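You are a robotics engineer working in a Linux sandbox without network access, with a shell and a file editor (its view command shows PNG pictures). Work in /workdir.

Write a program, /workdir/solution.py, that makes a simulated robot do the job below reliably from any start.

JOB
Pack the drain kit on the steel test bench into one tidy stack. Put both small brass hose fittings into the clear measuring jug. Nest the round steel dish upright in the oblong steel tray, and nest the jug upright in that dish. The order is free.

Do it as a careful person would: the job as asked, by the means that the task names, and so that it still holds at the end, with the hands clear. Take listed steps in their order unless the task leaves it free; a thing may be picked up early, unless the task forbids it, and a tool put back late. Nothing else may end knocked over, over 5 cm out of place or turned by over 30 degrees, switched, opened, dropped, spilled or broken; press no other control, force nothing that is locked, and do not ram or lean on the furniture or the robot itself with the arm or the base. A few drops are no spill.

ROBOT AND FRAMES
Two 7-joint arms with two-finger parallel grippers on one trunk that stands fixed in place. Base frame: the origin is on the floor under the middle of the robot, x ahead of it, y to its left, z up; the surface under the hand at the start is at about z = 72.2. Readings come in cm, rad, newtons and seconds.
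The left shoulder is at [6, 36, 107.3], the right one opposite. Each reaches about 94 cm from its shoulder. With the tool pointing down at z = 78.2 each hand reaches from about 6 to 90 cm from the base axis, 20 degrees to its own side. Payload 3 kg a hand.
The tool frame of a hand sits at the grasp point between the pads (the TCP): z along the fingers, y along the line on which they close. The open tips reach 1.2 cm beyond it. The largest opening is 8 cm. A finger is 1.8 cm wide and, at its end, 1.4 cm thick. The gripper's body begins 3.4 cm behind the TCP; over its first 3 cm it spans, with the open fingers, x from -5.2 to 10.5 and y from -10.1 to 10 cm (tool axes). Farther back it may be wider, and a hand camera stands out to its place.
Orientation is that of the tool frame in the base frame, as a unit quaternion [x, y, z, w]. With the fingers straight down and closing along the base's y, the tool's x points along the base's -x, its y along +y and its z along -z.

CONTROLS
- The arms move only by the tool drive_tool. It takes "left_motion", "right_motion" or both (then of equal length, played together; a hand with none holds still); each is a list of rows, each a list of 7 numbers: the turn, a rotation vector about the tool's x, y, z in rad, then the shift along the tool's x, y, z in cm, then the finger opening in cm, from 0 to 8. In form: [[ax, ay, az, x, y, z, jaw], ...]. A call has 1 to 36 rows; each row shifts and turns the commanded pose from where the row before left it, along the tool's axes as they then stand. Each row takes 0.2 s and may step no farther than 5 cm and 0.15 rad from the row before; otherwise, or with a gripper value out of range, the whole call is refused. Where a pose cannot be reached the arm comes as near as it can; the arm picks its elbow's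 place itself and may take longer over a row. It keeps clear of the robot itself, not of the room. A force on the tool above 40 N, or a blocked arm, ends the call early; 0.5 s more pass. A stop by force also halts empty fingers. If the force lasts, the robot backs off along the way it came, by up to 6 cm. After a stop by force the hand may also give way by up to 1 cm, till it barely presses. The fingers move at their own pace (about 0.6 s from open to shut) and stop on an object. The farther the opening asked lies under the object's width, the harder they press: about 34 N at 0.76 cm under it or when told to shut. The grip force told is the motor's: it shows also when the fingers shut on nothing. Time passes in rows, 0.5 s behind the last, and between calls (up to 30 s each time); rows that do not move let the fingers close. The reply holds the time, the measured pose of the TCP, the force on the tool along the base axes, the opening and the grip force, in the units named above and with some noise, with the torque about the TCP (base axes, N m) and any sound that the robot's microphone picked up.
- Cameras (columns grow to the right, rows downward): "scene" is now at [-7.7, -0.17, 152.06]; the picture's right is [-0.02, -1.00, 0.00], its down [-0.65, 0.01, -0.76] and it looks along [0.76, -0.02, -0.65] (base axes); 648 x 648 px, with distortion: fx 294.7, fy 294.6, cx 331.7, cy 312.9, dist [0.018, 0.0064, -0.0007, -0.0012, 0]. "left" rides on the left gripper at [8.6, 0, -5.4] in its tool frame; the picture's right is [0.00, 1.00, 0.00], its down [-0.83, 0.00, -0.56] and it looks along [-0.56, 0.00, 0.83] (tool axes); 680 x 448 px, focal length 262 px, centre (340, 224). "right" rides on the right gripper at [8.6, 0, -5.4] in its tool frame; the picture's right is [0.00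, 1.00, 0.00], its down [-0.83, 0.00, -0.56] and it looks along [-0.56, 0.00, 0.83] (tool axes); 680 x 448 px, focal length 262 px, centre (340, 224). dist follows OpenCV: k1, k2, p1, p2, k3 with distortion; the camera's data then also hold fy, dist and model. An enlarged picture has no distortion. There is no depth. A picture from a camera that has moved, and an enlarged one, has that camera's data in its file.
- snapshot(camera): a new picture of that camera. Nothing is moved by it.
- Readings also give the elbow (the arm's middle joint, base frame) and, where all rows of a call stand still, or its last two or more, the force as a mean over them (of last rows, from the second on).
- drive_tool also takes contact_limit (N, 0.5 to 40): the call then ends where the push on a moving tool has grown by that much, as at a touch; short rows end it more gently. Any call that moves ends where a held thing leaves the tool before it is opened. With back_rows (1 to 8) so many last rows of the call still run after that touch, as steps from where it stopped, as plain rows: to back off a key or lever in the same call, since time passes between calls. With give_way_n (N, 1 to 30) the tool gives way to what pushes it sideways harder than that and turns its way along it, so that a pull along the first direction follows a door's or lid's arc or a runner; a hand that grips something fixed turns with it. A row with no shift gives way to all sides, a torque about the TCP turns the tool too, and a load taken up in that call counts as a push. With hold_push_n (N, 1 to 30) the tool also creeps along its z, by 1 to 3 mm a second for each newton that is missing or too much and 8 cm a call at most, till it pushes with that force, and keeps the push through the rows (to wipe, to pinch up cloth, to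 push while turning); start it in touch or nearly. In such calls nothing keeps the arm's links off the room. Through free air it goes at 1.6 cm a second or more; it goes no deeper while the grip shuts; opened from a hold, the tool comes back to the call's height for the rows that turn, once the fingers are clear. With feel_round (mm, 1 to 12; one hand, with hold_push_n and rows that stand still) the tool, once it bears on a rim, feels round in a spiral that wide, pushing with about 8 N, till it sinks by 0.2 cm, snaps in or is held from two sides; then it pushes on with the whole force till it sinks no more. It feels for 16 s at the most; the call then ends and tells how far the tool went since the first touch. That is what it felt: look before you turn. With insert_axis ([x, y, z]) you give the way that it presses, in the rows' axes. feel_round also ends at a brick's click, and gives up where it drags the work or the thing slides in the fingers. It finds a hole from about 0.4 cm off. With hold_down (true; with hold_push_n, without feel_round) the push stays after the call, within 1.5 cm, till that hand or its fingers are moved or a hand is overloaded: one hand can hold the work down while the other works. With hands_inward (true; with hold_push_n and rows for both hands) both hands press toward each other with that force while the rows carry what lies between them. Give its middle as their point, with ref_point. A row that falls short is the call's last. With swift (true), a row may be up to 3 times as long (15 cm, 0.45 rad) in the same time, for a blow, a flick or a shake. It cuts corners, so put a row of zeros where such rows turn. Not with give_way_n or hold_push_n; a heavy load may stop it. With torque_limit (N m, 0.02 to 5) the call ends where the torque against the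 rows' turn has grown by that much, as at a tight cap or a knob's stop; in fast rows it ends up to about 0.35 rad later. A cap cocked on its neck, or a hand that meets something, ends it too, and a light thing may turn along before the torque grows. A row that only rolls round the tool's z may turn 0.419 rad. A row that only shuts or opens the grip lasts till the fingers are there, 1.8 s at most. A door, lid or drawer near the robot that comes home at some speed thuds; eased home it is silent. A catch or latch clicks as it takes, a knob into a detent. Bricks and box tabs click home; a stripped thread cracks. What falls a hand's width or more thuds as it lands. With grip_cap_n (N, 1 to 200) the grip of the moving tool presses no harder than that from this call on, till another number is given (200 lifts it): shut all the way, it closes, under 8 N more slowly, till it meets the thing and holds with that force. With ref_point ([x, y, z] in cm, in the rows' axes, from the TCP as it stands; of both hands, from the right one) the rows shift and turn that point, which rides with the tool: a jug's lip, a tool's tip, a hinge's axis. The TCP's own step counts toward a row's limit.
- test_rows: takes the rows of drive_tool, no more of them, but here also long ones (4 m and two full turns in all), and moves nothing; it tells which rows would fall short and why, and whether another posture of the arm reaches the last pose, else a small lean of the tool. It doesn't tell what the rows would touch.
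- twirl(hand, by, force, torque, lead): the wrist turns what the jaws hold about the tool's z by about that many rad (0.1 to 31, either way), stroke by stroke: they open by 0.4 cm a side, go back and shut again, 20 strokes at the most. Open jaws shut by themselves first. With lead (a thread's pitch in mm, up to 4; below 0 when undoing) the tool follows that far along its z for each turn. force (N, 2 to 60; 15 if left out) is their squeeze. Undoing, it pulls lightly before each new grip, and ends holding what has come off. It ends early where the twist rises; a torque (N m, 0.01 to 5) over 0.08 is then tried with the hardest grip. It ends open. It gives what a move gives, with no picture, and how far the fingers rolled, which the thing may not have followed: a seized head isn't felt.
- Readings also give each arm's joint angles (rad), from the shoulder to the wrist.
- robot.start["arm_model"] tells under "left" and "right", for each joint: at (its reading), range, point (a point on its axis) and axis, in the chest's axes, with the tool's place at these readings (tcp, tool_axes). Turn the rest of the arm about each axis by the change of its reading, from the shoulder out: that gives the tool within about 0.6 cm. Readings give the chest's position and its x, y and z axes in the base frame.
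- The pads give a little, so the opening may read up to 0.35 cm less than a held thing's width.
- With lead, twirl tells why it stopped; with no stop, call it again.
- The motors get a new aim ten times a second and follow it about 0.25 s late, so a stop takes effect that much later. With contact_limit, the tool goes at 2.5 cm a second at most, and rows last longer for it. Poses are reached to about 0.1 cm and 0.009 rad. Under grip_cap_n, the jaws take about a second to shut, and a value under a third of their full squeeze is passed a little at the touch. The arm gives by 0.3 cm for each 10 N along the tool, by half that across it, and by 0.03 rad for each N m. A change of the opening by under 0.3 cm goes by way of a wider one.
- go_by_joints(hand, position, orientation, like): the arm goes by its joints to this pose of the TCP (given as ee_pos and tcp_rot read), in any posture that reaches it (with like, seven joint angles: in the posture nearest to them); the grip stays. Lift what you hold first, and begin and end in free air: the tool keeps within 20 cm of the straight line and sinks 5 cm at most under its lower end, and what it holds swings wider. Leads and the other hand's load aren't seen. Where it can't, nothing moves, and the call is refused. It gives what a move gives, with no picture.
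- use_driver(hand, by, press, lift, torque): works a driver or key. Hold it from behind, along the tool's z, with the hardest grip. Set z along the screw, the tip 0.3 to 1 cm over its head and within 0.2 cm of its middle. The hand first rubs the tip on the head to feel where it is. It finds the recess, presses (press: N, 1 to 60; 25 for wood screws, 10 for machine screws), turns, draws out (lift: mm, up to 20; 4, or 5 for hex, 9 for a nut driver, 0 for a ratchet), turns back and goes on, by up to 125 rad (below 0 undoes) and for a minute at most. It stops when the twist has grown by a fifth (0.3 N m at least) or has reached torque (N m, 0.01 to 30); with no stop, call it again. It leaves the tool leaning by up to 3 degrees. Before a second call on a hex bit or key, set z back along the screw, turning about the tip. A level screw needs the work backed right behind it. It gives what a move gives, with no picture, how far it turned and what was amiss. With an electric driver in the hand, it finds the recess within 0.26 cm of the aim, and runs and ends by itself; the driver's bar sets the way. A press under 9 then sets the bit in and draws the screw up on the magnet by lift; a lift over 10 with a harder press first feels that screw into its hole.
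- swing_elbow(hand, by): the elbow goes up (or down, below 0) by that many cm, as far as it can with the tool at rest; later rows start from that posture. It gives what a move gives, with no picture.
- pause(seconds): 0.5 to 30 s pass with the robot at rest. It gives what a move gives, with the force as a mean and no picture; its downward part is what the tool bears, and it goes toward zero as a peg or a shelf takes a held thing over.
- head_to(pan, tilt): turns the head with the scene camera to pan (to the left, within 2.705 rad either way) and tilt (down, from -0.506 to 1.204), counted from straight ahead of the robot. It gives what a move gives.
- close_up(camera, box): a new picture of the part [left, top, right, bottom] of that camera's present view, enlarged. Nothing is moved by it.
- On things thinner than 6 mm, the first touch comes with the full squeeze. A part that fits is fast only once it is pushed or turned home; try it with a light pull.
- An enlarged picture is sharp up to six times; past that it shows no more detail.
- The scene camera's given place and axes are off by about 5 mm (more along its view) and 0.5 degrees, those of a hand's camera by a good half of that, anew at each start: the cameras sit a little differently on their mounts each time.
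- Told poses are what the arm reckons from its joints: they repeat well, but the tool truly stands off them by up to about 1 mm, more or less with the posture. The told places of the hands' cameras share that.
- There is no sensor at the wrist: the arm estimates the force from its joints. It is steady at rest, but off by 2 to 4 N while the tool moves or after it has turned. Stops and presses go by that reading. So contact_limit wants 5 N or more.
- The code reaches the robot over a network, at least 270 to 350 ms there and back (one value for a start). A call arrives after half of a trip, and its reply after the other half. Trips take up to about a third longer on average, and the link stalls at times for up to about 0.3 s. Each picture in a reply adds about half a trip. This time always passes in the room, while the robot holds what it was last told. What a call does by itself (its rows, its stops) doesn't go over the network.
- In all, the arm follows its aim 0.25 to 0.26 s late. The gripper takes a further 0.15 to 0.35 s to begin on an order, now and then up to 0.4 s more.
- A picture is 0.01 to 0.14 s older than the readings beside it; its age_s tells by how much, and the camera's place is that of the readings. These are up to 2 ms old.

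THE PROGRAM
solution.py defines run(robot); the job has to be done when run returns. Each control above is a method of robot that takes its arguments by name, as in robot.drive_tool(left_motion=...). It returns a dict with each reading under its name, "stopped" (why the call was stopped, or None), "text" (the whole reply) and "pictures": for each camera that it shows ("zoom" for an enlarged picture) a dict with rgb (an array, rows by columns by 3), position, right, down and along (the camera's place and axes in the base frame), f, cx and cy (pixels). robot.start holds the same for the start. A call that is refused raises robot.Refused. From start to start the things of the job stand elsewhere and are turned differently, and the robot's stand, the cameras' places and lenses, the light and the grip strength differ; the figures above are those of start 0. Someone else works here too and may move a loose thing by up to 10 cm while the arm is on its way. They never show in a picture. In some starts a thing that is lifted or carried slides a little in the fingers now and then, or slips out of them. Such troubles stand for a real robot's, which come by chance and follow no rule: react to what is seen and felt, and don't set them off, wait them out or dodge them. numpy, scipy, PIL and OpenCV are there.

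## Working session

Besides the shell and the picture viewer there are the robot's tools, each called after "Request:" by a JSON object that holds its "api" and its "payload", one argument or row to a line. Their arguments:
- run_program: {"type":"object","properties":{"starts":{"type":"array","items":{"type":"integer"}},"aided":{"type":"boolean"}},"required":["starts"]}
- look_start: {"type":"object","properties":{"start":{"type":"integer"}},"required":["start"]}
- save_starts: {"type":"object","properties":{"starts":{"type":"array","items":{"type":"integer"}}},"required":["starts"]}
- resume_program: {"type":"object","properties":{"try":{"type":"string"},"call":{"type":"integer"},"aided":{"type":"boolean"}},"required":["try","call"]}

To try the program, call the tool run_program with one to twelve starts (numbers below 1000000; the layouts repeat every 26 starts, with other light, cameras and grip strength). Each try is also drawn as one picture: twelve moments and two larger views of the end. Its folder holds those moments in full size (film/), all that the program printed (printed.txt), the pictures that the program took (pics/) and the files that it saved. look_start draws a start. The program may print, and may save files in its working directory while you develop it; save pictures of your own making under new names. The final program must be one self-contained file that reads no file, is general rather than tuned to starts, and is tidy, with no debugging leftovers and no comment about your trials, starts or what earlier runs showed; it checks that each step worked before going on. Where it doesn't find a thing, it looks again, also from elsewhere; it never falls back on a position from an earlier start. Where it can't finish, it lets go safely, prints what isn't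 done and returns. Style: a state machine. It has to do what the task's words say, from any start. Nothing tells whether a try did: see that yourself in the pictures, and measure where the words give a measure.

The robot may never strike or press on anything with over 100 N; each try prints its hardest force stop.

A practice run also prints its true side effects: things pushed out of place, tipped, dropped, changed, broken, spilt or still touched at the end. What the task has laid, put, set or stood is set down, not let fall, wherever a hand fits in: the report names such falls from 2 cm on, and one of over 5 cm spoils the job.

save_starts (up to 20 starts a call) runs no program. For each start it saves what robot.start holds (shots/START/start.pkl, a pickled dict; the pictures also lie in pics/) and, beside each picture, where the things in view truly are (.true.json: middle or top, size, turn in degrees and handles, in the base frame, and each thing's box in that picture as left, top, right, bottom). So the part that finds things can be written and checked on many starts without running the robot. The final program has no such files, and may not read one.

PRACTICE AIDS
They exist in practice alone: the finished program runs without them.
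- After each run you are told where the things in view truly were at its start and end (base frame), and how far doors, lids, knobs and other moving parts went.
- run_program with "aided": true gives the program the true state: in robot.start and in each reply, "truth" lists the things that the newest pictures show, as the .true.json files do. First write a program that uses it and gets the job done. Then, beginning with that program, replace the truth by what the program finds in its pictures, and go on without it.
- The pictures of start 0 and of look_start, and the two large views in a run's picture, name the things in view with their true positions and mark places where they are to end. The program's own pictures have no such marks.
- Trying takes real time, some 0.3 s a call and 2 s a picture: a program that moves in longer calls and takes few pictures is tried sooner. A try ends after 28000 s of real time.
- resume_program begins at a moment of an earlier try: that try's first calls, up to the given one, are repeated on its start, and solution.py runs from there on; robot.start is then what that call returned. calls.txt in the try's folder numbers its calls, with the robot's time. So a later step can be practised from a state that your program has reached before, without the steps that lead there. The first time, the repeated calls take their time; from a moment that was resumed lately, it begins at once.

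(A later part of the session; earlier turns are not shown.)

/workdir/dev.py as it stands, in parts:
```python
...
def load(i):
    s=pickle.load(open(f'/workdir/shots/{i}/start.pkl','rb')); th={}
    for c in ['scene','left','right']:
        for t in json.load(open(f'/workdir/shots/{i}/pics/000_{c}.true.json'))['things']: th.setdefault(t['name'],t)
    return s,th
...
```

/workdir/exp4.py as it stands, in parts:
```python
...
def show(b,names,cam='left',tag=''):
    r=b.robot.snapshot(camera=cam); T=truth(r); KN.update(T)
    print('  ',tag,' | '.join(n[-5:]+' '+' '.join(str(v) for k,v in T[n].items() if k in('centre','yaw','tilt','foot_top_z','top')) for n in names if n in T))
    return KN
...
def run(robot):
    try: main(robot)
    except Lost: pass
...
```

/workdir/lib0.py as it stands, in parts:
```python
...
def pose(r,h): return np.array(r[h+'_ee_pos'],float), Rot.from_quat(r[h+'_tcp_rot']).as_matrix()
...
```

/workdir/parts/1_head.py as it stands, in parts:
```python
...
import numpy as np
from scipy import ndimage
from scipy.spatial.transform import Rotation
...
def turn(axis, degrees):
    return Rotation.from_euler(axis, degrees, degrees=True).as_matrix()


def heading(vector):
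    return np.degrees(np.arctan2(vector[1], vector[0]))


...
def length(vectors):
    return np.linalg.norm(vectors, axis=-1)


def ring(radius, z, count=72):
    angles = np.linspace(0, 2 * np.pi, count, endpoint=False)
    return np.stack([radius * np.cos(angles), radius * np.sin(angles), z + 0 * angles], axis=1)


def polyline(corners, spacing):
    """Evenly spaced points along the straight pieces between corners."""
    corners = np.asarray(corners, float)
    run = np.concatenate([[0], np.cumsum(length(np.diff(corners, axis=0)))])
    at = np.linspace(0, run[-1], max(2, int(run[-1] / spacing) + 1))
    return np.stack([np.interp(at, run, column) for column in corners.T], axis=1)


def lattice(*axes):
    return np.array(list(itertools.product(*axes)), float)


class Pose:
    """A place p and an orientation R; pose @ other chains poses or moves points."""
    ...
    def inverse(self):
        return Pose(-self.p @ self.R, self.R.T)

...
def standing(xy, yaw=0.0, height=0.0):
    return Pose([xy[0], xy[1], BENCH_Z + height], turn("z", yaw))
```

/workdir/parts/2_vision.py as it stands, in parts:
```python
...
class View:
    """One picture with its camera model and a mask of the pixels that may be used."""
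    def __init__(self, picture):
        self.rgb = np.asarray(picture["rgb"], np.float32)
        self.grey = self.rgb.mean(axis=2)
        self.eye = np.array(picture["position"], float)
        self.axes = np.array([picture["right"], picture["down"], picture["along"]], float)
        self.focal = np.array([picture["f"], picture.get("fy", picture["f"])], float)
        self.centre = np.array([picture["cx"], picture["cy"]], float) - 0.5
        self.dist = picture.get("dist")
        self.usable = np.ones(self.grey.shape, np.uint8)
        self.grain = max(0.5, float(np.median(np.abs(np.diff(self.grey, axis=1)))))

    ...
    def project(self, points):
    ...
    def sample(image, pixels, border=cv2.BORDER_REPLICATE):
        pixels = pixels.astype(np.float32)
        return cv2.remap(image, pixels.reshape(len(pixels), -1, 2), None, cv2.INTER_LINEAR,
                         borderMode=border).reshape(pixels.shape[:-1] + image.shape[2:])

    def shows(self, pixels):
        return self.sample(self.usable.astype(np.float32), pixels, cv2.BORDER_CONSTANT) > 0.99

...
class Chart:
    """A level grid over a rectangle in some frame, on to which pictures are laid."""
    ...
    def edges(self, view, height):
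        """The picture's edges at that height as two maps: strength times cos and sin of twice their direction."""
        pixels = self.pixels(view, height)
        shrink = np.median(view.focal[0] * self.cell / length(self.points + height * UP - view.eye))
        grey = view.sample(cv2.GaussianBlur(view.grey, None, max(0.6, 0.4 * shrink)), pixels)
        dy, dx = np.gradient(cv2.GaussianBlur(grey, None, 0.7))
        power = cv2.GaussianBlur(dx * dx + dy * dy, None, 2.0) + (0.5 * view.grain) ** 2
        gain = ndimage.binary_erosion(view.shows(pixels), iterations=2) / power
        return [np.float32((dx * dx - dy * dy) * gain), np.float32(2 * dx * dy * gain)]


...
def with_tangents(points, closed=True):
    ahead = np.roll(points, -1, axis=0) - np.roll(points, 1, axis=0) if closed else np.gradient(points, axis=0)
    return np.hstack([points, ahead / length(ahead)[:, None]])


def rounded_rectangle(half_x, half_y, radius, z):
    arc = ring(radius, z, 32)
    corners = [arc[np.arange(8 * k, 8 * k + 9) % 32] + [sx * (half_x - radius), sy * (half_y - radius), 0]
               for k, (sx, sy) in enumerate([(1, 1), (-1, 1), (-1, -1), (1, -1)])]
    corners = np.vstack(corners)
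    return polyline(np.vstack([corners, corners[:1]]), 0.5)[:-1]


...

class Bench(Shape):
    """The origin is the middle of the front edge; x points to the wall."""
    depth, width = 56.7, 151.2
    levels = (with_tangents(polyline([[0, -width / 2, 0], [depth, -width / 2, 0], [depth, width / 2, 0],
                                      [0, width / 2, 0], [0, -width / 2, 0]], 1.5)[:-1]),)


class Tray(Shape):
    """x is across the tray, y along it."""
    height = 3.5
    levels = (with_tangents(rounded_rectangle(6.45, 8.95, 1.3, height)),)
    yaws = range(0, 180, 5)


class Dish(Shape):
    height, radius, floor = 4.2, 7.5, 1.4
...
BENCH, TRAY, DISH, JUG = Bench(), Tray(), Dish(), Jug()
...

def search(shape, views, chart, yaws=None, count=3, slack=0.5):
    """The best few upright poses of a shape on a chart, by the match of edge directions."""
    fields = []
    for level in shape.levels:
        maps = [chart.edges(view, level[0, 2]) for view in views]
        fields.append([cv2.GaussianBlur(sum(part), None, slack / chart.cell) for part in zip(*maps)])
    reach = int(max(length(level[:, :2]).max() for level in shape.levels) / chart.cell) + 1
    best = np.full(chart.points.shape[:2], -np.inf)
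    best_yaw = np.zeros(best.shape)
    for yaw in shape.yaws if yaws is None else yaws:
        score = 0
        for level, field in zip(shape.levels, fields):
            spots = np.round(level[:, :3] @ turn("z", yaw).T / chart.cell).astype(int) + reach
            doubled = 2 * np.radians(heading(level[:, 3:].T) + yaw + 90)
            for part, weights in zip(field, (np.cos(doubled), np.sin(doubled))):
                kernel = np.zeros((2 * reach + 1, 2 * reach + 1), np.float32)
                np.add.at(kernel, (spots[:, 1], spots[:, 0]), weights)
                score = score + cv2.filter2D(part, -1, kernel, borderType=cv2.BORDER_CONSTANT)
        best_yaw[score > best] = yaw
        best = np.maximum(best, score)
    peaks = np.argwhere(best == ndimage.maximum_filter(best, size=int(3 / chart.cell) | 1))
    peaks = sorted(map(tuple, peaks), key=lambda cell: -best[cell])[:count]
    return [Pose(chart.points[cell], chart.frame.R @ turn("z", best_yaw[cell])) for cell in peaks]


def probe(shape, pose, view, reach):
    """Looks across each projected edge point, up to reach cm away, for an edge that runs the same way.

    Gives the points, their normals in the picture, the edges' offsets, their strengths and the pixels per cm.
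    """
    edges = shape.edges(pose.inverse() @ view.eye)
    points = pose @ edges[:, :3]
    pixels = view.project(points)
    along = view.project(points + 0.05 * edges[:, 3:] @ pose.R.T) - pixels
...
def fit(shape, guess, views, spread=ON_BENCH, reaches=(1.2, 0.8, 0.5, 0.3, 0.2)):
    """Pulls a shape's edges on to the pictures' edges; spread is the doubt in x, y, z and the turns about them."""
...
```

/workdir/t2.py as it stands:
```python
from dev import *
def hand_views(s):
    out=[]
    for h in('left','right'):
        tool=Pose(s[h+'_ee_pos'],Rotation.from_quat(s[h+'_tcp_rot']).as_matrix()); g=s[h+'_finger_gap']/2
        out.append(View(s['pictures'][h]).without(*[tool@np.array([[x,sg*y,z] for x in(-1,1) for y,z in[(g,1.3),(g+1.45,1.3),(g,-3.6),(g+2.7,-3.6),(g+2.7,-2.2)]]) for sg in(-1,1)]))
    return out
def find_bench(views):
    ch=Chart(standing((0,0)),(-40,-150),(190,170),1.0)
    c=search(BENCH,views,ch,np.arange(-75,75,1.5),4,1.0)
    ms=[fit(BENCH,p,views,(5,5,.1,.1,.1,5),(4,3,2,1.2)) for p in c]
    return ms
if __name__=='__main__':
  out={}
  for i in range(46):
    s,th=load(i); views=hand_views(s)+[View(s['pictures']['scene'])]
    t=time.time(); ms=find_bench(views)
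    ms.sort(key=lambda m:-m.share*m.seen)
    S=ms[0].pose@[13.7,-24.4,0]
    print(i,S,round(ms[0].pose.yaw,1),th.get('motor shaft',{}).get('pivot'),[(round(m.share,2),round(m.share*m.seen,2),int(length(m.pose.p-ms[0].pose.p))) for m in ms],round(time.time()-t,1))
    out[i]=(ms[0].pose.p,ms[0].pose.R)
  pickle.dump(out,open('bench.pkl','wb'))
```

View /workdir/v/a.png

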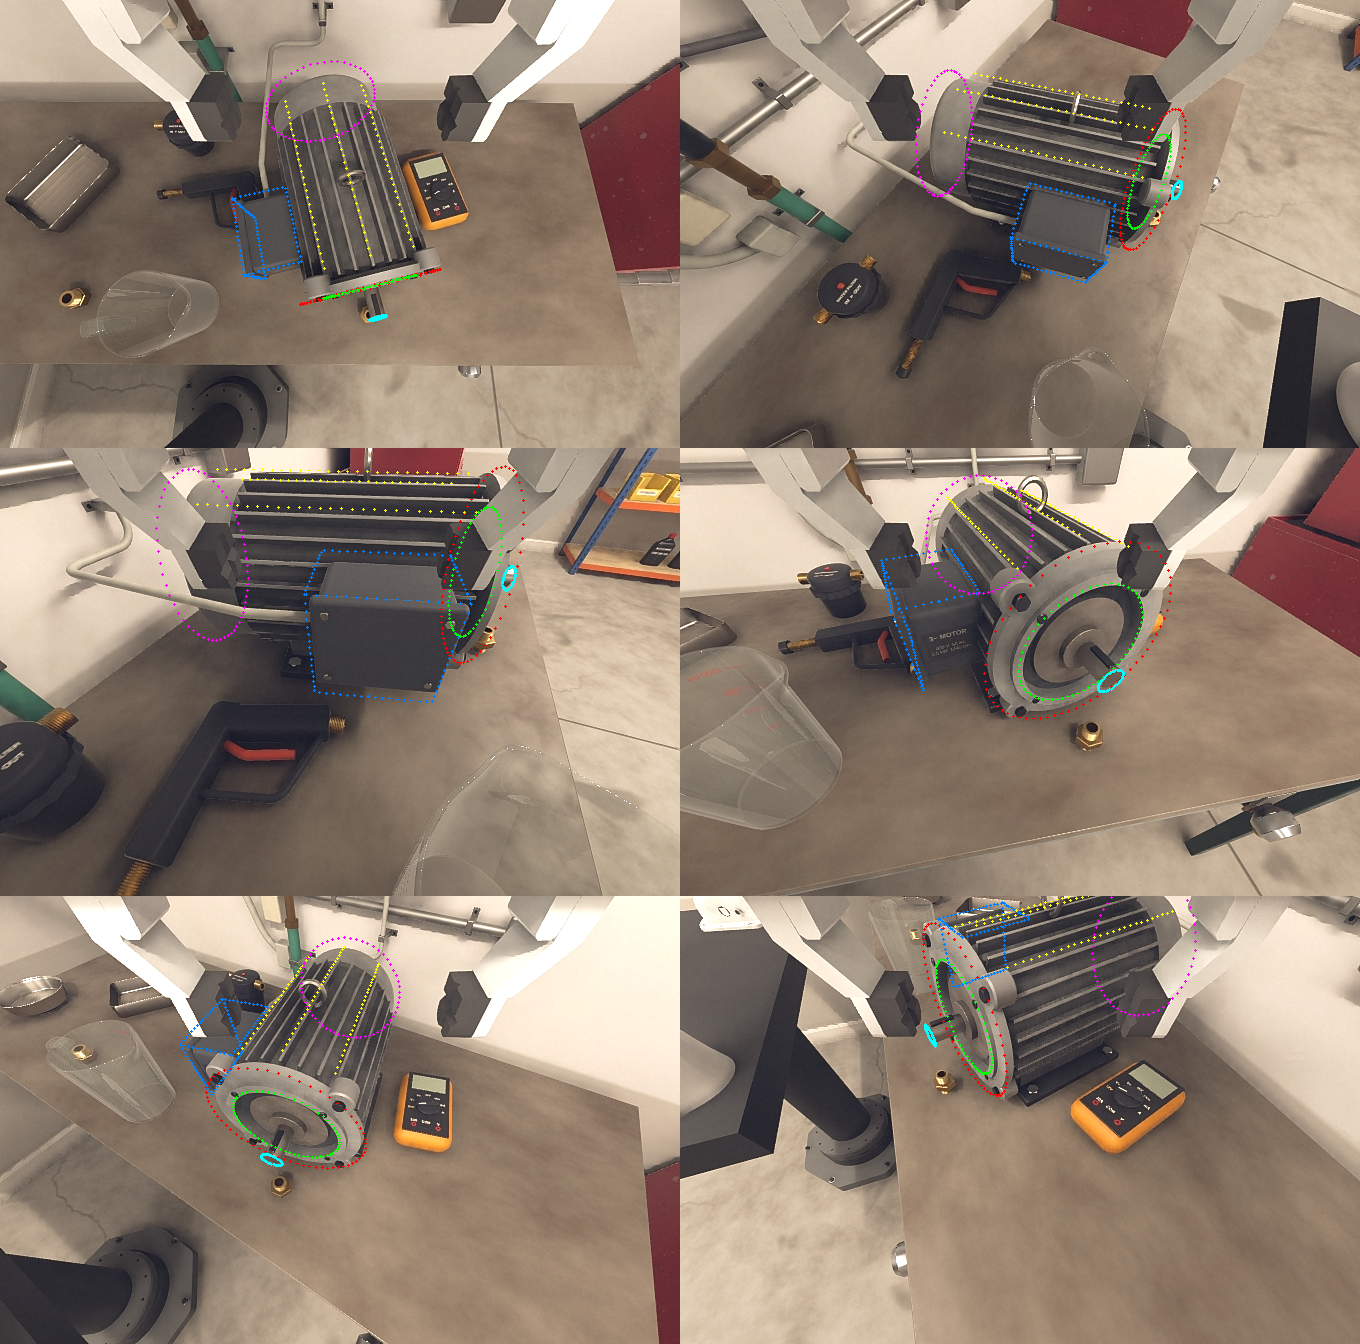

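```bash
cd /workdir; python3 - <<'E'
s=open('parts/2_vision.py').read()
a=s.index('class Bench(Shape)'); z=s.index('class Tray(Shape)')
s=s[:a]+'''class Bench(Shape):
    """The bench top with the motor that is bolted to it. The origin is the middle of the front edge; x points to the wall."""
    depth, half_width = 56.7, 75.6
    motor = Pose([13.7, -24.4, 11.2], turn("z", 14))
    levels = (np.vstack([segment([x, -75.6, 0], [x, 75.6, 0], 3) for x in (0, depth)]
                        + [segment([0, y, 0], [56.7, y, 0], 1.5) for y in (-half_width, half_width)]),
              np.vstack([segment(a, b, 1) for a, b in motor @ lattice((-7, -3.5, 0, 3.5, 7), (5, 27), [8.5])[:, [1, 0, 2]].reshape(-1, 2, 3)]))
    flange = np.vstack([with_tangents(circle) for circle in motor @ np.array([ring(10.5, 0.8, 48), ring(7.0, 0.2, 48)])[..., [2, 0, 1]]])

    def edges(self, eye):
        facing = (self.motor.inverse() @ eye)[0] < -8
        return np.vstack([self.levels[0], self.flange]) if facing else self.levels[0]


'''+s[z:]
s=s.replace('''def rounded_rectangle(''','''def segment(start, end, spacing):
    return with_tangents(polyline([start, end], spacing), closed=False)


def rounded_rectangle(''')
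open('parts/2_vision.py','w').write(s)
s=open('t2.py').read()
s=s.replace("(-40,-150),(190,170),1.0)","(-20,-130),(150,150),1.5)").replace("np.arange(-75,75,1.5),4,1.0","np.arange(-70,71,2),3,1.5")
s=s.replace("ms.sort(key","ms0=ms[0]; ms.sort(key").replace("round(time.time()-t,1))","round(time.time()-t,1),ms0 is ms[0])")
open('t2.py','w').write(s)
E
OMP_NUM_THREADS=1 python3 t2.py
```

```text
0 [ 64.34 -58.11  72.16] 0.1 None [(0.47, 1.22, 0), (0.32, 0.71, 25), (0.18, 0.48, 36)] 6.8 True
1 [ 69.16 -58.18  72.27] -0.0 [70.0, -58.8, 83.4] [(0.35, 1.08, 0), (0.31, 0.71, 26), (0.22, 0.45, 52)] 6.7 True
2 [ 69.45 -12.15  72.26] -0.2 [70.0, -38.8, 83.4] [(0.35, 1.15, 0), (0.35, 1.13, 26), (0.25, 0.54, 58)] 6.8 True
3 [88.69 11.27 72.2 ] 69.2 None [(0.21, 0.59, 0), (0.23, 0.52, 34), (0.21, 0.46, 26)] 6.5 True
4 [ 69.61 -52.98  72.12] -0.0 [70.0, -53.8, 83.4] [(0.4, 0.87, 0), (0.29, 0.74, 25), (0.18, 0.4, 66)] 6.9 True
5 [ 59.71 -38.44  72.3 ] 0.4 [60.0, -38.8, 83.4] [(0.42, 1.08, 0), (0.15, 0.42, 51), (0.19, 0.42, 67)] 6.6 True
6 [ 59.97 -57.86  72.31] 0.4 None [(0.46, 1.48, 0), (0.34, 1.1, 26), (0.19, 0.59, 40)] 7.1 True
7 [ 64.82 -54.1   72.24] 0.2 None [(0.47, 1.4, 0), (0.2, 0.53, 38), (0.24, 0.5, 92)] 6.4 False
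8 [ 59.9  -58.8   72.25] 0.2 [60.0, -58.8, 83.4] [(0.35, 1.13, 0), (0.29, 0.98, 26), (0.24, 0.42, 100)] 6.3 True
9 [ 64.12 -47.98  72.21] -0.3 None [(0.45, 1.1, 0), (0.17, 0.53, 40), (0.18, 0.52, 51)] 6.7 False
10 [ 64.42 -22.43  72.23] -0.0 [65.0, -48.8, 83.4] [(0.29, 0.92, 0), (0.35, 0.88, 27), (0.15, 0.48, 36)] 6.3 False
11 [ 64.18 -53.29  72.23] 0.1 None [(0.38, 1.12, 0), (0.17, 0.53, 40), (0.25, 0.35, 92)] 6.5 True
12 [ 65.81 -48.6   72.4 ] 0.7 None [(0.27, 0.84, 0), (0.17, 0.54, 49), (0.17, 0.53, 39)] 6.9 False
13 [ 64.62 -25.63  72.22] 0.3 [65.0, -53.8, 83.4] [(0.3, 0.69, 0), (0.25, 0.48, 79), (0.21, 0.41, 79)] 6.4 True
14 [ 69.5  -53.32  72.27] 0.1 [70.0, -53.8, 83.4] [(0.47, 1.3, 0), (0.2, 0.47, 48), (0.15, 0.39, 52)] 6.5 True
15 [ 69.51 -56.42  72.3 ] 0.2 None [(0.38, 0.79, 0), (0.23, 0.52, 26), (0.17, 0.49, 40)] 6.9 True
16 [81.05 11.6  72.13] 45.3 None [(0.37, 1.16, 0), (0.24, 0.63, 77), (0.19, 0.42, 74)] 7.0 True
17 [110.76  -7.08  72.24] 65.7 None [(0.19, 0.6, 0), (0.21, 0.46, 26), (0.19, 0.39, 3)] 6.8 False
18 [ 64.48 -58.7   72.41] 0.1 None [(0.37, 1.19, 0), (0.22, 0.46, 67), (0.2, 0.42, 66)] 6.7 True
19 [ 64.94 -58.56  72.17] 0.0 None [(0.35, 0.95, 0), (0.17, 0.55, 43), (0.21, 0.44, 35)] 6.9 True
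20 [ 69.14 -58.23  72.3 ] -0.0 None [(0.41, 0.79, 0), (0.17, 0.47, 36), (0.23, 0.44, 103)] 7.1 False
21 [ 59.17 -48.02  72.15] -0.5 None [(0.41, 1.02, 0), (0.2, 0.63, 41), (0.18, 0.57, 38)] 7.0 False
22 [ 69.49 -53.4   72.38] -0.0 None [(0.44, 0.88, 0), (0.18, 0.5, 42), (0.14, 0.41, 52)] 6.9 False
23 [ 50.54 -47.85  72.19] 0.3 [50.0, -48.8, 83.4] [(0.44, 0.98, 0), (0.27, 0.55, 71), (0.19, 0.48, 45)] 7.0 True
24 [ 69.75 -26.29  72.25] 0.0 [70.0, -53.8, 83.4] [(0.34, 1.1, 0), (0.32, 1.01, 27), (0.17, 0.42, 38)] 6.7 True
25 [ 64.28 -48.6   72.25] 0.2 None [(0.44, 1.37, 0), (0.16, 0.51, 38), (0.19, 0.39, 79)] 7.1 True
26 [ 64.42 -58.5   72.25] 0.2 None [(0.43, 1.38, 0), (0.3, 1.0, 26), (0.17, 0.51, 48)] 7.1 True
27 [ 69.7  -58.64  72.15] 0.3 [70.0, -58.8, 83.4] [(0.36, 1.16, 0), (0.33, 0.82, 25), (0.18, 0.4, 63)] 6.9 True
28 [ 69.86 -37.22  72.37] -0.1 [70.0, -38.8, 83.4] [(0.39, 1.04, 0), (0.21, 0.55, 43), (0.22, 0.46, 67)] 7.4 True
29 [ 43.51 -31.9   72.19] -0.3 None [(0.35, 0.78, 0), (0.18, 0.52, 32), (0.2, 0.49, 73)] 7.2 False
30 [ 69.63 -26.89  72.13] 0.0 [70.0, -53.8, 83.4] [(0.3, 1.01, 0), (0.28, 0.93, 26), (0.18, 0.4, 57)] 6.9 False
31 [ 59.26 -37.7   72.13] -0.3 [60.0, -38.8, 83.4] [(0.41, 0.99, 0), (0.27, 0.87, 26), (0.14, 0.37, 45)] 6.7 True
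32 [ 59.9  -58.65  72.35] -0.2 None [(0.43, 0.93, 0), (0.22, 0.5, 69), (0.19, 0.49, 52)] 6.2 False
33 [ 64.46 -54.    72.27] 0.0 None [(0.33, 0.9, 0), (0.25, 0.45, 98), (0.23, 0.37, 93)] 6.8 True
34 [ 59.91 -58.28  72.18] 0.1 [60.0, -58.8, 83.4] [(0.37, 1.17, 0), (0.18, 0.48, 40), (0.18, 0.38, 62)] 6.8 True
35 [ 64.73 -48.21  72.21] -0.1 [65.0, -48.8, 83.4] [(0.4, 0.97, 0), (0.16, 0.45, 43), (0.13, 0.34, 54)] 6.6 False
36 [ 64.85 -48.74  72.32] 0.0 [65.0, -48.8, 83.4] [(0.55, 1.41, 0), (0.35, 1.13, 26), (0.18, 0.54, 37)] 6.7 True
37 [ 63.89 -52.77  72.13] -1.2 [65.0, -53.8, 83.4] [(0.28, 0.73, 0), (0.17, 0.43, 39), (0.15, 0.41, 53)] 6.7 True
38 [ 64.49 -48.92  72.24] -0.3 None [(0.4, 1.02, 0), (0.17, 0.43, 51), (0.18, 0.4, 67)] 6.5 True
39 [ 64.8  -53.28  72.46] 0.1 None [(0.33, 0.84, 0), (0.21, 0.67, 27), (0.16, 0.51, 49)] 6.7 True
40 [ 69.83 -52.47  72.21] 0.0 None [(0.45, 1.08, 0), (0.17, 0.57, 42), (0.15, 0.34, 39)] 6.5 False
41 [ 68.83 -57.63  72.12] -0.2 None [(0.31, 0.92, 0), (0.18, 0.56, 51), (0.17, 0.54, 36)] 6.9 True
42 [80.17 11.42 72.08] 45.3 None [(0.3, 0.94, 0), (0.2, 0.46, 68), (0.19, 0.44, 72)] 6.7 True
43 [ 60.12 -53.04  72.26] 0.3 None [(0.49, 1.13, 0), (0.31, 0.98, 26), (0.19, 0.5, 41)] 6.7 True
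44 [110.15  -6.95  72.16] 70.1 None [(0.21, 0.54, 0), (0.21, 0.43, 33), (0.17, 0.42, 17)] 6.4 True
45 [ 64.71 -58.68  72.33] 0.7 None [(0.33, 0.88, 0), (0.17, 0.54, 42), (0.2, 0.53, 41)] 7.1 False
```

```bash
cd /workdir; cat > t5.py <<'E'
from t2 import *
import cProfile,pstats
s,th=load(3); views=hand_views(s)+[View(s['pictures']['scene'])]
cProfile.run('find_bench(views)','/tmp/p'); pstats.Stats('/tmp/p').sort_stats('tottime').print_stats(6)
E
python3 t5.py | tail -14; nproc; python3 -c "
import cv2,numpy as np,time
a=np.random.rand(187,113).astype('f4');k=np.zeros((129,129),'f4');k[::5,::7]=1
t=time.time()
for i in range(10): cv2.filter2D(a,-1,k,borderType=0)
print(time.time()-t)"
```

```text
         42400 function calls in 7.049 seconds

   Ordered by: internal time
   List reduced from 217 to 6 due to restriction <6>

   ncalls  tottime  percall  cumtime  percall filename:lineno(function)
      284    6.009    0.021    6.009    0.021 {filter2D}
       72    0.191    0.003    0.564    0.008 sol:291(probe)
        1    0.109    0.109    6.328    6.328 sol:266(search)
      156    0.106    0.001    0.106    0.001 {remap}
      582    0.084    0.000    0.106    0.000 sol:123(project)
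      640    0.070    0.000    0.070    0.000 {method 'astype' of 'numpy.ndarray' objects}


2
0.23203778266906738
```

```bash
cd /workdir; python3 - <<'E'
s=open('parts/2_vision.py').read()
a=s.index('def search('); z=s.index('def probe(')
s=s[:a]+'''def search(shape, views, chart, count=3, slack=0.5):
    """The best few upright poses of a shape on a chart, by the match of edge directions."""
    rows, columns = chart.points.shape[:2]
    margin = int(max(length(level[:, :2]).max() for level in shape.levels) / chart.cell)
    size = [fft.next_fast_len(n + margin) for n in (rows, columns)]
    spectra = [fft.fft2(ndimage.gaussian_filter(sum(chart.edges(view, level[0, 2]) for view in views),
                                                slack / chart.cell), size) for level in shape.levels]
    best, best_yaw = np.full((rows, columns), -np.inf), np.zeros((rows, columns))
    for yaw in shape.yaws:
        product = 0
        for level, spectrum in zip(shape.levels, spectra):
            spots = np.round(level[:, :3] @ turn("z", yaw).T / chart.cell).astype(int)
            template = np.zeros(size, np.complex64)
            np.add.at(template, (spots[:, 1], spots[:, 0]), np.exp(2j * np.radians(heading(level[:, 3:].T) + yaw + 90)))
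            product = product + spectrum * fft.fft2(template).conj()
        score = fft.ifft2(product).real[:rows, :columns]
        best_yaw[score > best] = yaw
        best = np.maximum(best, score)
    peaks = np.argwhere(best == ndimage.maximum_filter(best, size=int(6 * slack / chart.cell) | 1))
    peaks = sorted(map(tuple, peaks), key=lambda cell: -best[cell])[:count]
    return [Pose(chart.points[cell], chart.frame.R @ turn("z", best_yaw[cell])) for cell in peaks]


'''+s[z:]
s=s.replace('''as two maps: strength times cos and sin of twice their direction."""''','''as complex numbers: strength, and twice the direction across them."""''')
s=s.replace('''        gain = ndimage.binary_erosion(view.shows(pixels), iterations=2) / power
        return [np.float32((dx * dx - dy * dy) * gain), np.float32(2 * dx * dy * gain)]''','''        return np.complex64((dx + 1j * dy) ** 2 / power * ndimage.binary_erosion(view.shows(pixels), iterations=2))''')
s=s.replace("self.usable = np.ones(self.grey.shape, np.uint8)","self.usable = np.ones(self.grey.shape, np.float32)").replace("self.usable.astype(np.float32), pixels","self.usable, pixels")
a=s.index('class Bench(Shape)'); z=s.index('class Tray(Shape)')
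s=s[:a]+'''class Bench(Shape):
    """The bench top and the motor bolted to it, about the middle of the front edge; x points to the wall."""
    depth, half_width = 56.7, 75.6
    motor = Pose([13.7, -24.4, 11.2], turn("z", 14))
    outline = np.array([[0, -half_width, 0], [depth, -half_width, 0], [depth, half_width, 0], [0, half_width, 0]])
    levels = (np.vstack([segment(a, b, 1.5) for a, b in zip(outline, np.roll(outline, 1, axis=0))]),)
    yaws = np.arange(-70, 70, 1.5)

    def edges(self, eye):
        flange = [with_tangents(self.motor @ ring(radius, depth, 48)[:, [2, 0, 1]])
                  for radius, depth in ((10.5, 0.8), (7.0, 0.2)) if (self.motor.inverse() @ eye)[0] < -8]
        return np.vstack([*self.levels, *flange])


'''+s[z:]
s+='''def tones(views, points):
    """How light each point looks, on a log scale: one row for each view, NaN where it does not show."""
    pixels = [view.project(points) for view in views]
    return np.array([np.where(view.shows(at), np.log(view.sample(view.grey, at) + 10), np.nan)
                     for view, at in zip(views, pixels)])


def find_bench(views):
    """The bench by its outline; the dark body of the motor settles which outline, and where along its length."""
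    motor = BENCH.motor @ np.vstack([lattice(range(6, 28, 3), (-7, -3.5, 0, 3.5, 7), [7.5]),
                                     lattice((8, 12, 16), (11, 13, 15), (0, 5))])
    bare = np.vstack([lattice(range(4, 50, 6), (-70, -62, -54, 35, 45, 55, 65), [0]),
                      lattice((2, 5), range(-48, 32, 6), [0])])
    slides = np.arange(-45, 45, 1.5)[:, None, None] * np.array([0, 1, 0])
    matches = []
    for guess in search(BENCH, views, Chart(standing((0, 0)), (-20, -140), (160, 160), 1.0), 6, 1.0):
        light, dark = tones(views, guess @ (bare + slides)), tones(views, guess @ (motor + slides))
        darker = np.ma.median(np.ma.masked_invalid(light), axis=2).filled(np.nan)[..., None] - dark
        darkness = np.nan_to_num(np.clip(darker, 0, 0.5)).mean(axis=(0, 2))
        guess = guess @ Pose(slides[darkness.argmax(), 0, 0])
        match = fit(BENCH, guess, views, (3, 4, 0.1, 0.1, 0.1, 3), (4, 3, 2, 1.2))
        matches.append((darkness.max() * match.share * match.seen, match, darkness.max()))
    return matches


'''
open('parts/2_vision.py','w').write(s)
s=open('parts/1_head.py').read()
s=s.replace("from scipy import ndimage","from scipy import fft, ndimage")
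open('parts/1_head.py','w').write(s)
s=open('t2.py').read()
a=s.index('def find_bench'); z=s.index("if __name__")
s=s[:a]+'''if __name__=='__main__':
  out={}
  for i in range(46):
    s,th=load(i); views=hand_views(s)+[View(s['pictures']['scene'])]
    t=time.time(); ms=find_bench(views)
    ms.sort(key=lambda m:-m[0]); b=ms[0][1].pose
    S=b@[13.7,-24.4,0]
    e=S[:2]-np.round((S[:2]-[0,1.2])/5)*5-[0,1.2]
    print(i,S[:2],e,round(b.yaw,1),th.get('motor shaft',{}).get('pivot'),[(round(float(sc),2),round(float(d),2),int(length(m.pose.p-b.p))) for sc,m,d in ms[:6]],round(time.time()-t,1))
    out[i]=(b.p,b.R)
  pickle.dump(out,open('bench.pkl','wb'))
'''
open('t2.py','w').write(s)
E
python3 t2.py
```

```text
Traceback (most recent call last):
  File "/workdir/t2.py", line 12, in <module>
    t=time.time(); ms=find_bench(views)
                      ~~~~~~~~~~^^^^^^^
  File "sol", line 379, in find_bench
  File "sol", line 65, in __matmul__
ValueError: matmul: Input operand 1 does not have enough dimensions (has 0, gufunc core with signature (n?,k),(k,m?)->(n?,m?) requires 1)
```

```bash
cd /workdir; sed -i 's/Pose(slides\[darkness.argmax(), 0, 0\])/Pose(slides[darkness.argmax(), 0])/' parts/2_vision.py; python3 t2.py
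```

```text
0 [ 64.35 -58.14] [-0.65  0.66] 0.1 None [(0.28, 0.24, 0), (0.27, 0.24, 0), (0.27, 0.23, 0), (0.26, 0.23, 0), (0.26, 0.22, 0), (0.17, 0.18, 14)] 2.8
1 [ 69.03 -58.09] [-0.97  0.71] -0.1 [70.0, -58.8, 83.4] [(0.27, 0.27, 0), (0.27, 0.27, 0), (0.27, 0.27, 0), (0.24, 0.27, 5), (0.21, 0.28, 28), (0.15, 0.21, 26)] 2.9
2 [ 69.52 -38.42] [-0.48  0.38] 0.0 [70.0, -38.8, 83.4] [(0.31, 0.29, 0), (0.29, 0.27, 0), (0.29, 0.27, 0), (0.29, 0.27, 0), (0.28, 0.26, 0), (0.22, 0.26, 4)] 2.5
3 [ 45.9  -12.56] [0.9  1.24] -0.2 None [(0.13, 0.18, 0), (0.12, 0.18, 0), (0.12, 0.18, 0), (0.06, 0.15, 55), (0.06, 0.14, 54), (0.06, 0.14, 54)] 2.8
4 [ 69.57 -52.96] [-0.43  0.84] -0.1 [70.0, -53.8, 83.4] [(0.27, 0.29, 0), (0.26, 0.29, 0), (0.26, 0.29, 0), (0.24, 0.28, 1), (0.16, 0.2, 18), (0.1, 0.15, 32)] 3.0
5 [ 59.42 -23.1 ] [-0.58  0.7 ] 0.2 [60.0, -38.8, 83.4] [(0.17, 0.26, 0), (0.17, 0.25, 3), (0.17, 0.25, 1), (0.15, 0.23, 7), (0.15, 0.22, 7), (0.14, 0.22, 7)] 2.3
6 [ 59.87 -57.79] [-0.13  1.01] 0.3 None [(0.3, 0.24, 0), (0.3, 0.24, 0), (0.28, 0.22, 0), (0.28, 0.22, 0), (0.22, 0.23, 5), (0.2, 0.22, 6)] 2.6
7 [ 64.69 -53.99] [-0.31 -0.19] 0.1 None [(0.29, 0.24, 0), (0.25, 0.24, 13), (0.24, 0.22, 27), (0.24, 0.24, 5), (0.24, 0.23, 14), (0.23, 0.23, 11)] 2.8
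8 [ 59.73 -52.49] [-0.27  1.31] 0.0 [60.0, -58.8, 83.4] [(0.24, 0.25, 0), (0.23, 0.25, 6), (0.23, 0.24, 6), (0.23, 0.25, 6), (0.22, 0.24, 6), (0.21, 0.23, 8)] 2.7
9 [ 64.12 -48.  ] [-0.88  0.8 ] -0.3 None [(0.24, 0.25, 0), (0.24, 0.24, 0), (0.15, 0.25, 4), (0.1, 0.19, 26), (0.1, 0.19, 12), (0.09, 0.18, 26)] 2.6
10 [ 64.77 -49.11] [-0.23 -0.31] 0.3 [65.0, -48.8, 83.4] [(0.19, 0.24, 0), (0.18, 0.22, 0), (0.16, 0.22, 6), (0.15, 0.2, 14), (0.12, 0.19, 4), (0.12, 0.19, 4)] 2.3
11 [ 64.18 -53.27] [-0.82  0.53] 0.1 None [(0.2, 0.21, 0), (0.2, 0.21, 0), (0.19, 0.21, 0), (0.18, 0.19, 0), (0.15, 0.21, 6), (0.14, 0.18, 12)] 2.7
12 [ 64.82 -48.45] [-0.18  0.35] -0.1 None [(0.19, 0.2, 0), (0.19, 0.2, 0), (0.18, 0.2, 0), (0.18, 0.19, 0), (0.06, 0.12, 75), (0.05, 0.1, 67)] 2.5
13 [ 64.46 -51.05] [-0.54 -2.25] -0.0 [65.0, -53.8, 83.4] [(0.21, 0.26, 0), (0.21, 0.24, 0), (0.21, 0.24, 0), (0.2, 0.24, 0), (0.13, 0.18, 25), (0.11, 0.2, 5)] 2.3
14 [ 69.38 -53.33] [-0.62  0.47] 0.1 [70.0, -53.8, 83.4] [(0.2, 0.16, 0), (0.2, 0.15, 0), (0.19, 0.15, 0), (0.19, 0.15, 0), (0.18, 0.15, 0), (0.18, 0.14, 0)] 2.3
15 [ 69.41 -56.45] [-0.59  2.35] 0.1 None [(0.2, 0.22, 0), (0.2, 0.21, 0), (0.19, 0.21, 0), (0.16, 0.19, 2), (0.1, 0.14, 26), (0.1, 0.15, 26)] 2.6
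16 [62.52 30.02] [-2.48 -1.18] 45.3 None [(0.26, 0.29, 0), (0.26, 0.29, 0), (0.26, 0.29, 0), (0.25, 0.28, 0), (0.24, 0.29, 0), (0.06, 0.15, 141)] 2.8
17 [ 60.15 -53.  ] [0.15 0.8 ] -0.0 None [(0.19, 0.21, 0), (0.19, 0.21, 0), (0.19, 0.21, 0), (0.17, 0.19, 5), (0.15, 0.17, 5), (0.15, 0.17, 5)] 2.3
18 [ 64.44 -58.68] [-0.56  0.12] 0.1 None [(0.25, 0.23, 0), (0.22, 0.21, 0), (0.22, 0.21, 0), (0.19, 0.23, 7), (0.19, 0.22, 7), (0.19, 0.22, 7)] 2.7
19 [ 65.03 -58.52] [0.03 0.28] -0.1 None [(0.22, 0.24, 0), (0.21, 0.24, 0), (0.21, 0.23, 0), (0.21, 0.23, 0), (0.17, 0.23, 4), (0.15, 0.19, 14)] 2.6
20 [ 69.06 -58.21] [-0.94  0.59] -0.1 None [(0.13, 0.15, 0), (0.12, 0.15, 0), (0.12, 0.14, 0), (0.08, 0.15, 39), (0.07, 0.13, 40), (0.06, 0.14, 83)] 2.9
21 [ 59.27 -48.05] [-0.73  0.75] -0.4 None [(0.22, 0.23, 0), (0.2, 0.22, 0), (0.2, 0.22, 0), (0.17, 0.22, 5), (0.17, 0.21, 5), (0.15, 0.19, 13)] 2.4
22 [ 69.42 -53.43] [-0.58  0.37] -0.0 None [(0.26, 0.29, 0), (0.26, 0.28, 0), (0.26, 0.28, 0), (0.19, 0.28, 5), (0.1, 0.17, 26), (0.1, 0.16, 26)] 2.9
23 [ 55.91 -47.7 ] [0.91 1.1 ] -0.1 [50.0, -48.8, 83.4] [(0.19, 0.19, 0), (0.19, 0.22, 5), (0.17, 0.2, 5), (0.16, 0.19, 4), (0.15, 0.18, 14), (0.08, 0.14, 68)] 2.5
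24 [ 61.07 -25.98] [ 1.07 -2.18] -0.5 [70.0, -53.8, 83.4] [(0.27, 0.3, 0), (0.23, 0.25, 8), (0.19, 0.24, 15), (0.18, 0.24, 13), (0.13, 0.19, 19), (0.03, 0.07, 49)] 2.6
25 [ 64.21 -48.58] [-0.79  0.22] 0.1 None [(0.22, 0.2, 0), (0.21, 0.19, 0), (0.21, 0.19, 0), (0.21, 0.19, 0), (0.12, 0.18, 26), (0.12, 0.22, 66)] 2.8
26 [ 64.28 -58.37] [-0.72  0.43] 0.1 None [(0.22, 0.18, 0), (0.19, 0.15, 0), (0.19, 0.19, 38), (0.18, 0.19, 33), (0.18, 0.19, 33), (0.18, 0.19, 33)] 2.9
27 [ 69.59 -58.58] [-0.41  0.22] 0.1 [70.0, -58.8, 83.4] [(0.28, 0.27, 0), (0.27, 0.27, 0), (0.27, 0.26, 0), (0.27, 0.26, 0), (0.26, 0.25, 0), (0.17, 0.26, 12)] 3.0
28 [ 69.83 -37.22] [-0.17  1.58] -0.1 [70.0, -38.8, 83.4] [(0.25, 0.25, 0), (0.25, 0.25, 0), (0.24, 0.25, 8), (0.24, 0.25, 8), (0.24, 0.25, 8), (0.22, 0.22, 26)] 2.7
29 [100.4 -12.7] [0.4 1.1] -0.2 None [(0.09, 0.19, 0), (0.09, 0.17, 66), (0.09, 0.16, 1), (0.08, 0.15, 1), (0.08, 0.15, 1), (0.07, 0.16, 0)] 2.8
30 [ 69.58 -53.28] [-0.42  0.52] 0.0 [70.0, -53.8, 83.4] [(0.23, 0.29, 0), (0.22, 0.28, 5), (0.21, 0.27, 5), (0.2, 0.27, 5), (0.19, 0.27, 11), (0.17, 0.25, 26)] 2.9
31 [ 59.29 -23.9 ] [-0.71 -0.1 ] -0.4 [60.0, -38.8, 83.4] [(0.15, 0.24, 0), (0.15, 0.24, 0), (0.15, 0.24, 0), (0.15, 0.23, 4), (0.08, 0.18, 60), (0.02, 0.06, 103)] 2.6
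32 [ 59.96 -58.67] [-0.04  0.13] -0.1 None [(0.22, 0.25, 0), (0.15, 0.2, 7), (0.15, 0.19, 7), (0.12, 0.14, 51), (0.12, 0.14, 51), (0.07, 0.12, 70)] 2.9
33 [ 64.37 -53.54] [-0.63  0.26] -0.1 None [(0.27, 0.25, 0), (0.27, 0.25, 0), (0.26, 0.25, 0), (0.23, 0.25, 2), (0.19, 0.23, 5), (0.18, 0.22, 5)] 2.8
34 [ 59.91 -58.27] [-0.09  0.53] 0.1 [60.0, -58.8, 83.4] [(0.24, 0.24, 0), (0.24, 0.23, 0), (0.22, 0.22, 0), (0.18, 0.23, 3), (0.18, 0.23, 7), (0.18, 0.22, 3)] 2.9
35 [ 65.02 -48.31] [0.02 0.49] 0.2 [65.0, -48.8, 83.4] [(0.2, 0.23, 0), (0.2, 0.23, 0), (0.18, 0.22, 33), (0.17, 0.2, 33), (0.08, 0.16, 68), (0.03, 0.09, 124)] 2.5
36 [ 64.8  -48.69] [-0.2   0.11] -0.0 [65.0, -48.8, 83.4] [(0.29, 0.21, 0), (0.28, 0.2, 0), (0.28, 0.2, 0), (0.16, 0.17, 26), (0.16, 0.17, 15), (0.15, 0.16, 15)] 2.9
37 [ 64.15 -52.89] [-0.85  0.91] -1.1 [65.0, -53.8, 83.4] [(0.14, 0.22, 0), (0.13, 0.21, 0), (0.13, 0.21, 0), (0.13, 0.2, 0), (0.12, 0.19, 32), (0.12, 0.18, 31)] 2.8
38 [ 64.61 -49.03] [-0.39 -0.23] -0.2 None [(0.23, 0.23, 0), (0.21, 0.23, 6), (0.21, 0.23, 6), (0.21, 0.23, 6), (0.15, 0.2, 5), (0.14, 0.2, 5)] 2.5
39 [ 64.66 -53.25] [-0.34  0.55] -0.1 None [(0.21, 0.24, 0), (0.21, 0.24, 0), (0.2, 0.23, 0), (0.19, 0.22, 0), (0.19, 0.21, 0), (0.14, 0.17, 8)] 2.7
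40 [ 69.77 -52.44] [-0.23  1.36] -0.0 None [(0.24, 0.23, 0), (0.24, 0.22, 0), (0.24, 0.22, 0), (0.24, 0.22, 0), (0.12, 0.2, 5), (0.09, 0.16, 37)] 2.4
41 [ 68.75 -57.27] [-1.25  1.53] -0.2 None [(0.16, 0.19, 0), (0.16, 0.19, 0), (0.16, 0.18, 0), (0.15, 0.18, 0), (0.08, 0.13, 38), (0.06, 0.09, 27)] 2.7
42 [80.15 11.48] [0.15 0.28] 45.2 None [(0.23, 0.25, 0), (0.16, 0.25, 18), (0.15, 0.25, 25), (0.14, 0.26, 25), (0.14, 0.25, 25), (0.14, 0.25, 25)] 2.7
43 [ 60.08 -53.02] [0.08 0.78] 0.3 None [(0.26, 0.25, 0), (0.25, 0.24, 0), (0.24, 0.23, 0), (0.24, 0.23, 0), (0.24, 0.23, 0), (0.14, 0.18, 48)] 2.3
44 [ 65.12 -58.34] [0.12 0.46] 0.5 None [(0.22, 0.27, 0), (0.2, 0.26, 0), (0.14, 0.23, 5), (0.13, 0.21, 5), (0.12, 0.2, 5), (0.07, 0.15, 38)] 2.6
45 [ 64.24 -58.41] [-0.76  0.39] 0.4 None [(0.2, 0.27, 0), (0.19, 0.26, 0), (0.19, 0.26, 0), (0.19, 0.26, 0), (0.14, 0.21, 14), (0.11, 0.17, 15)] 2.5
```

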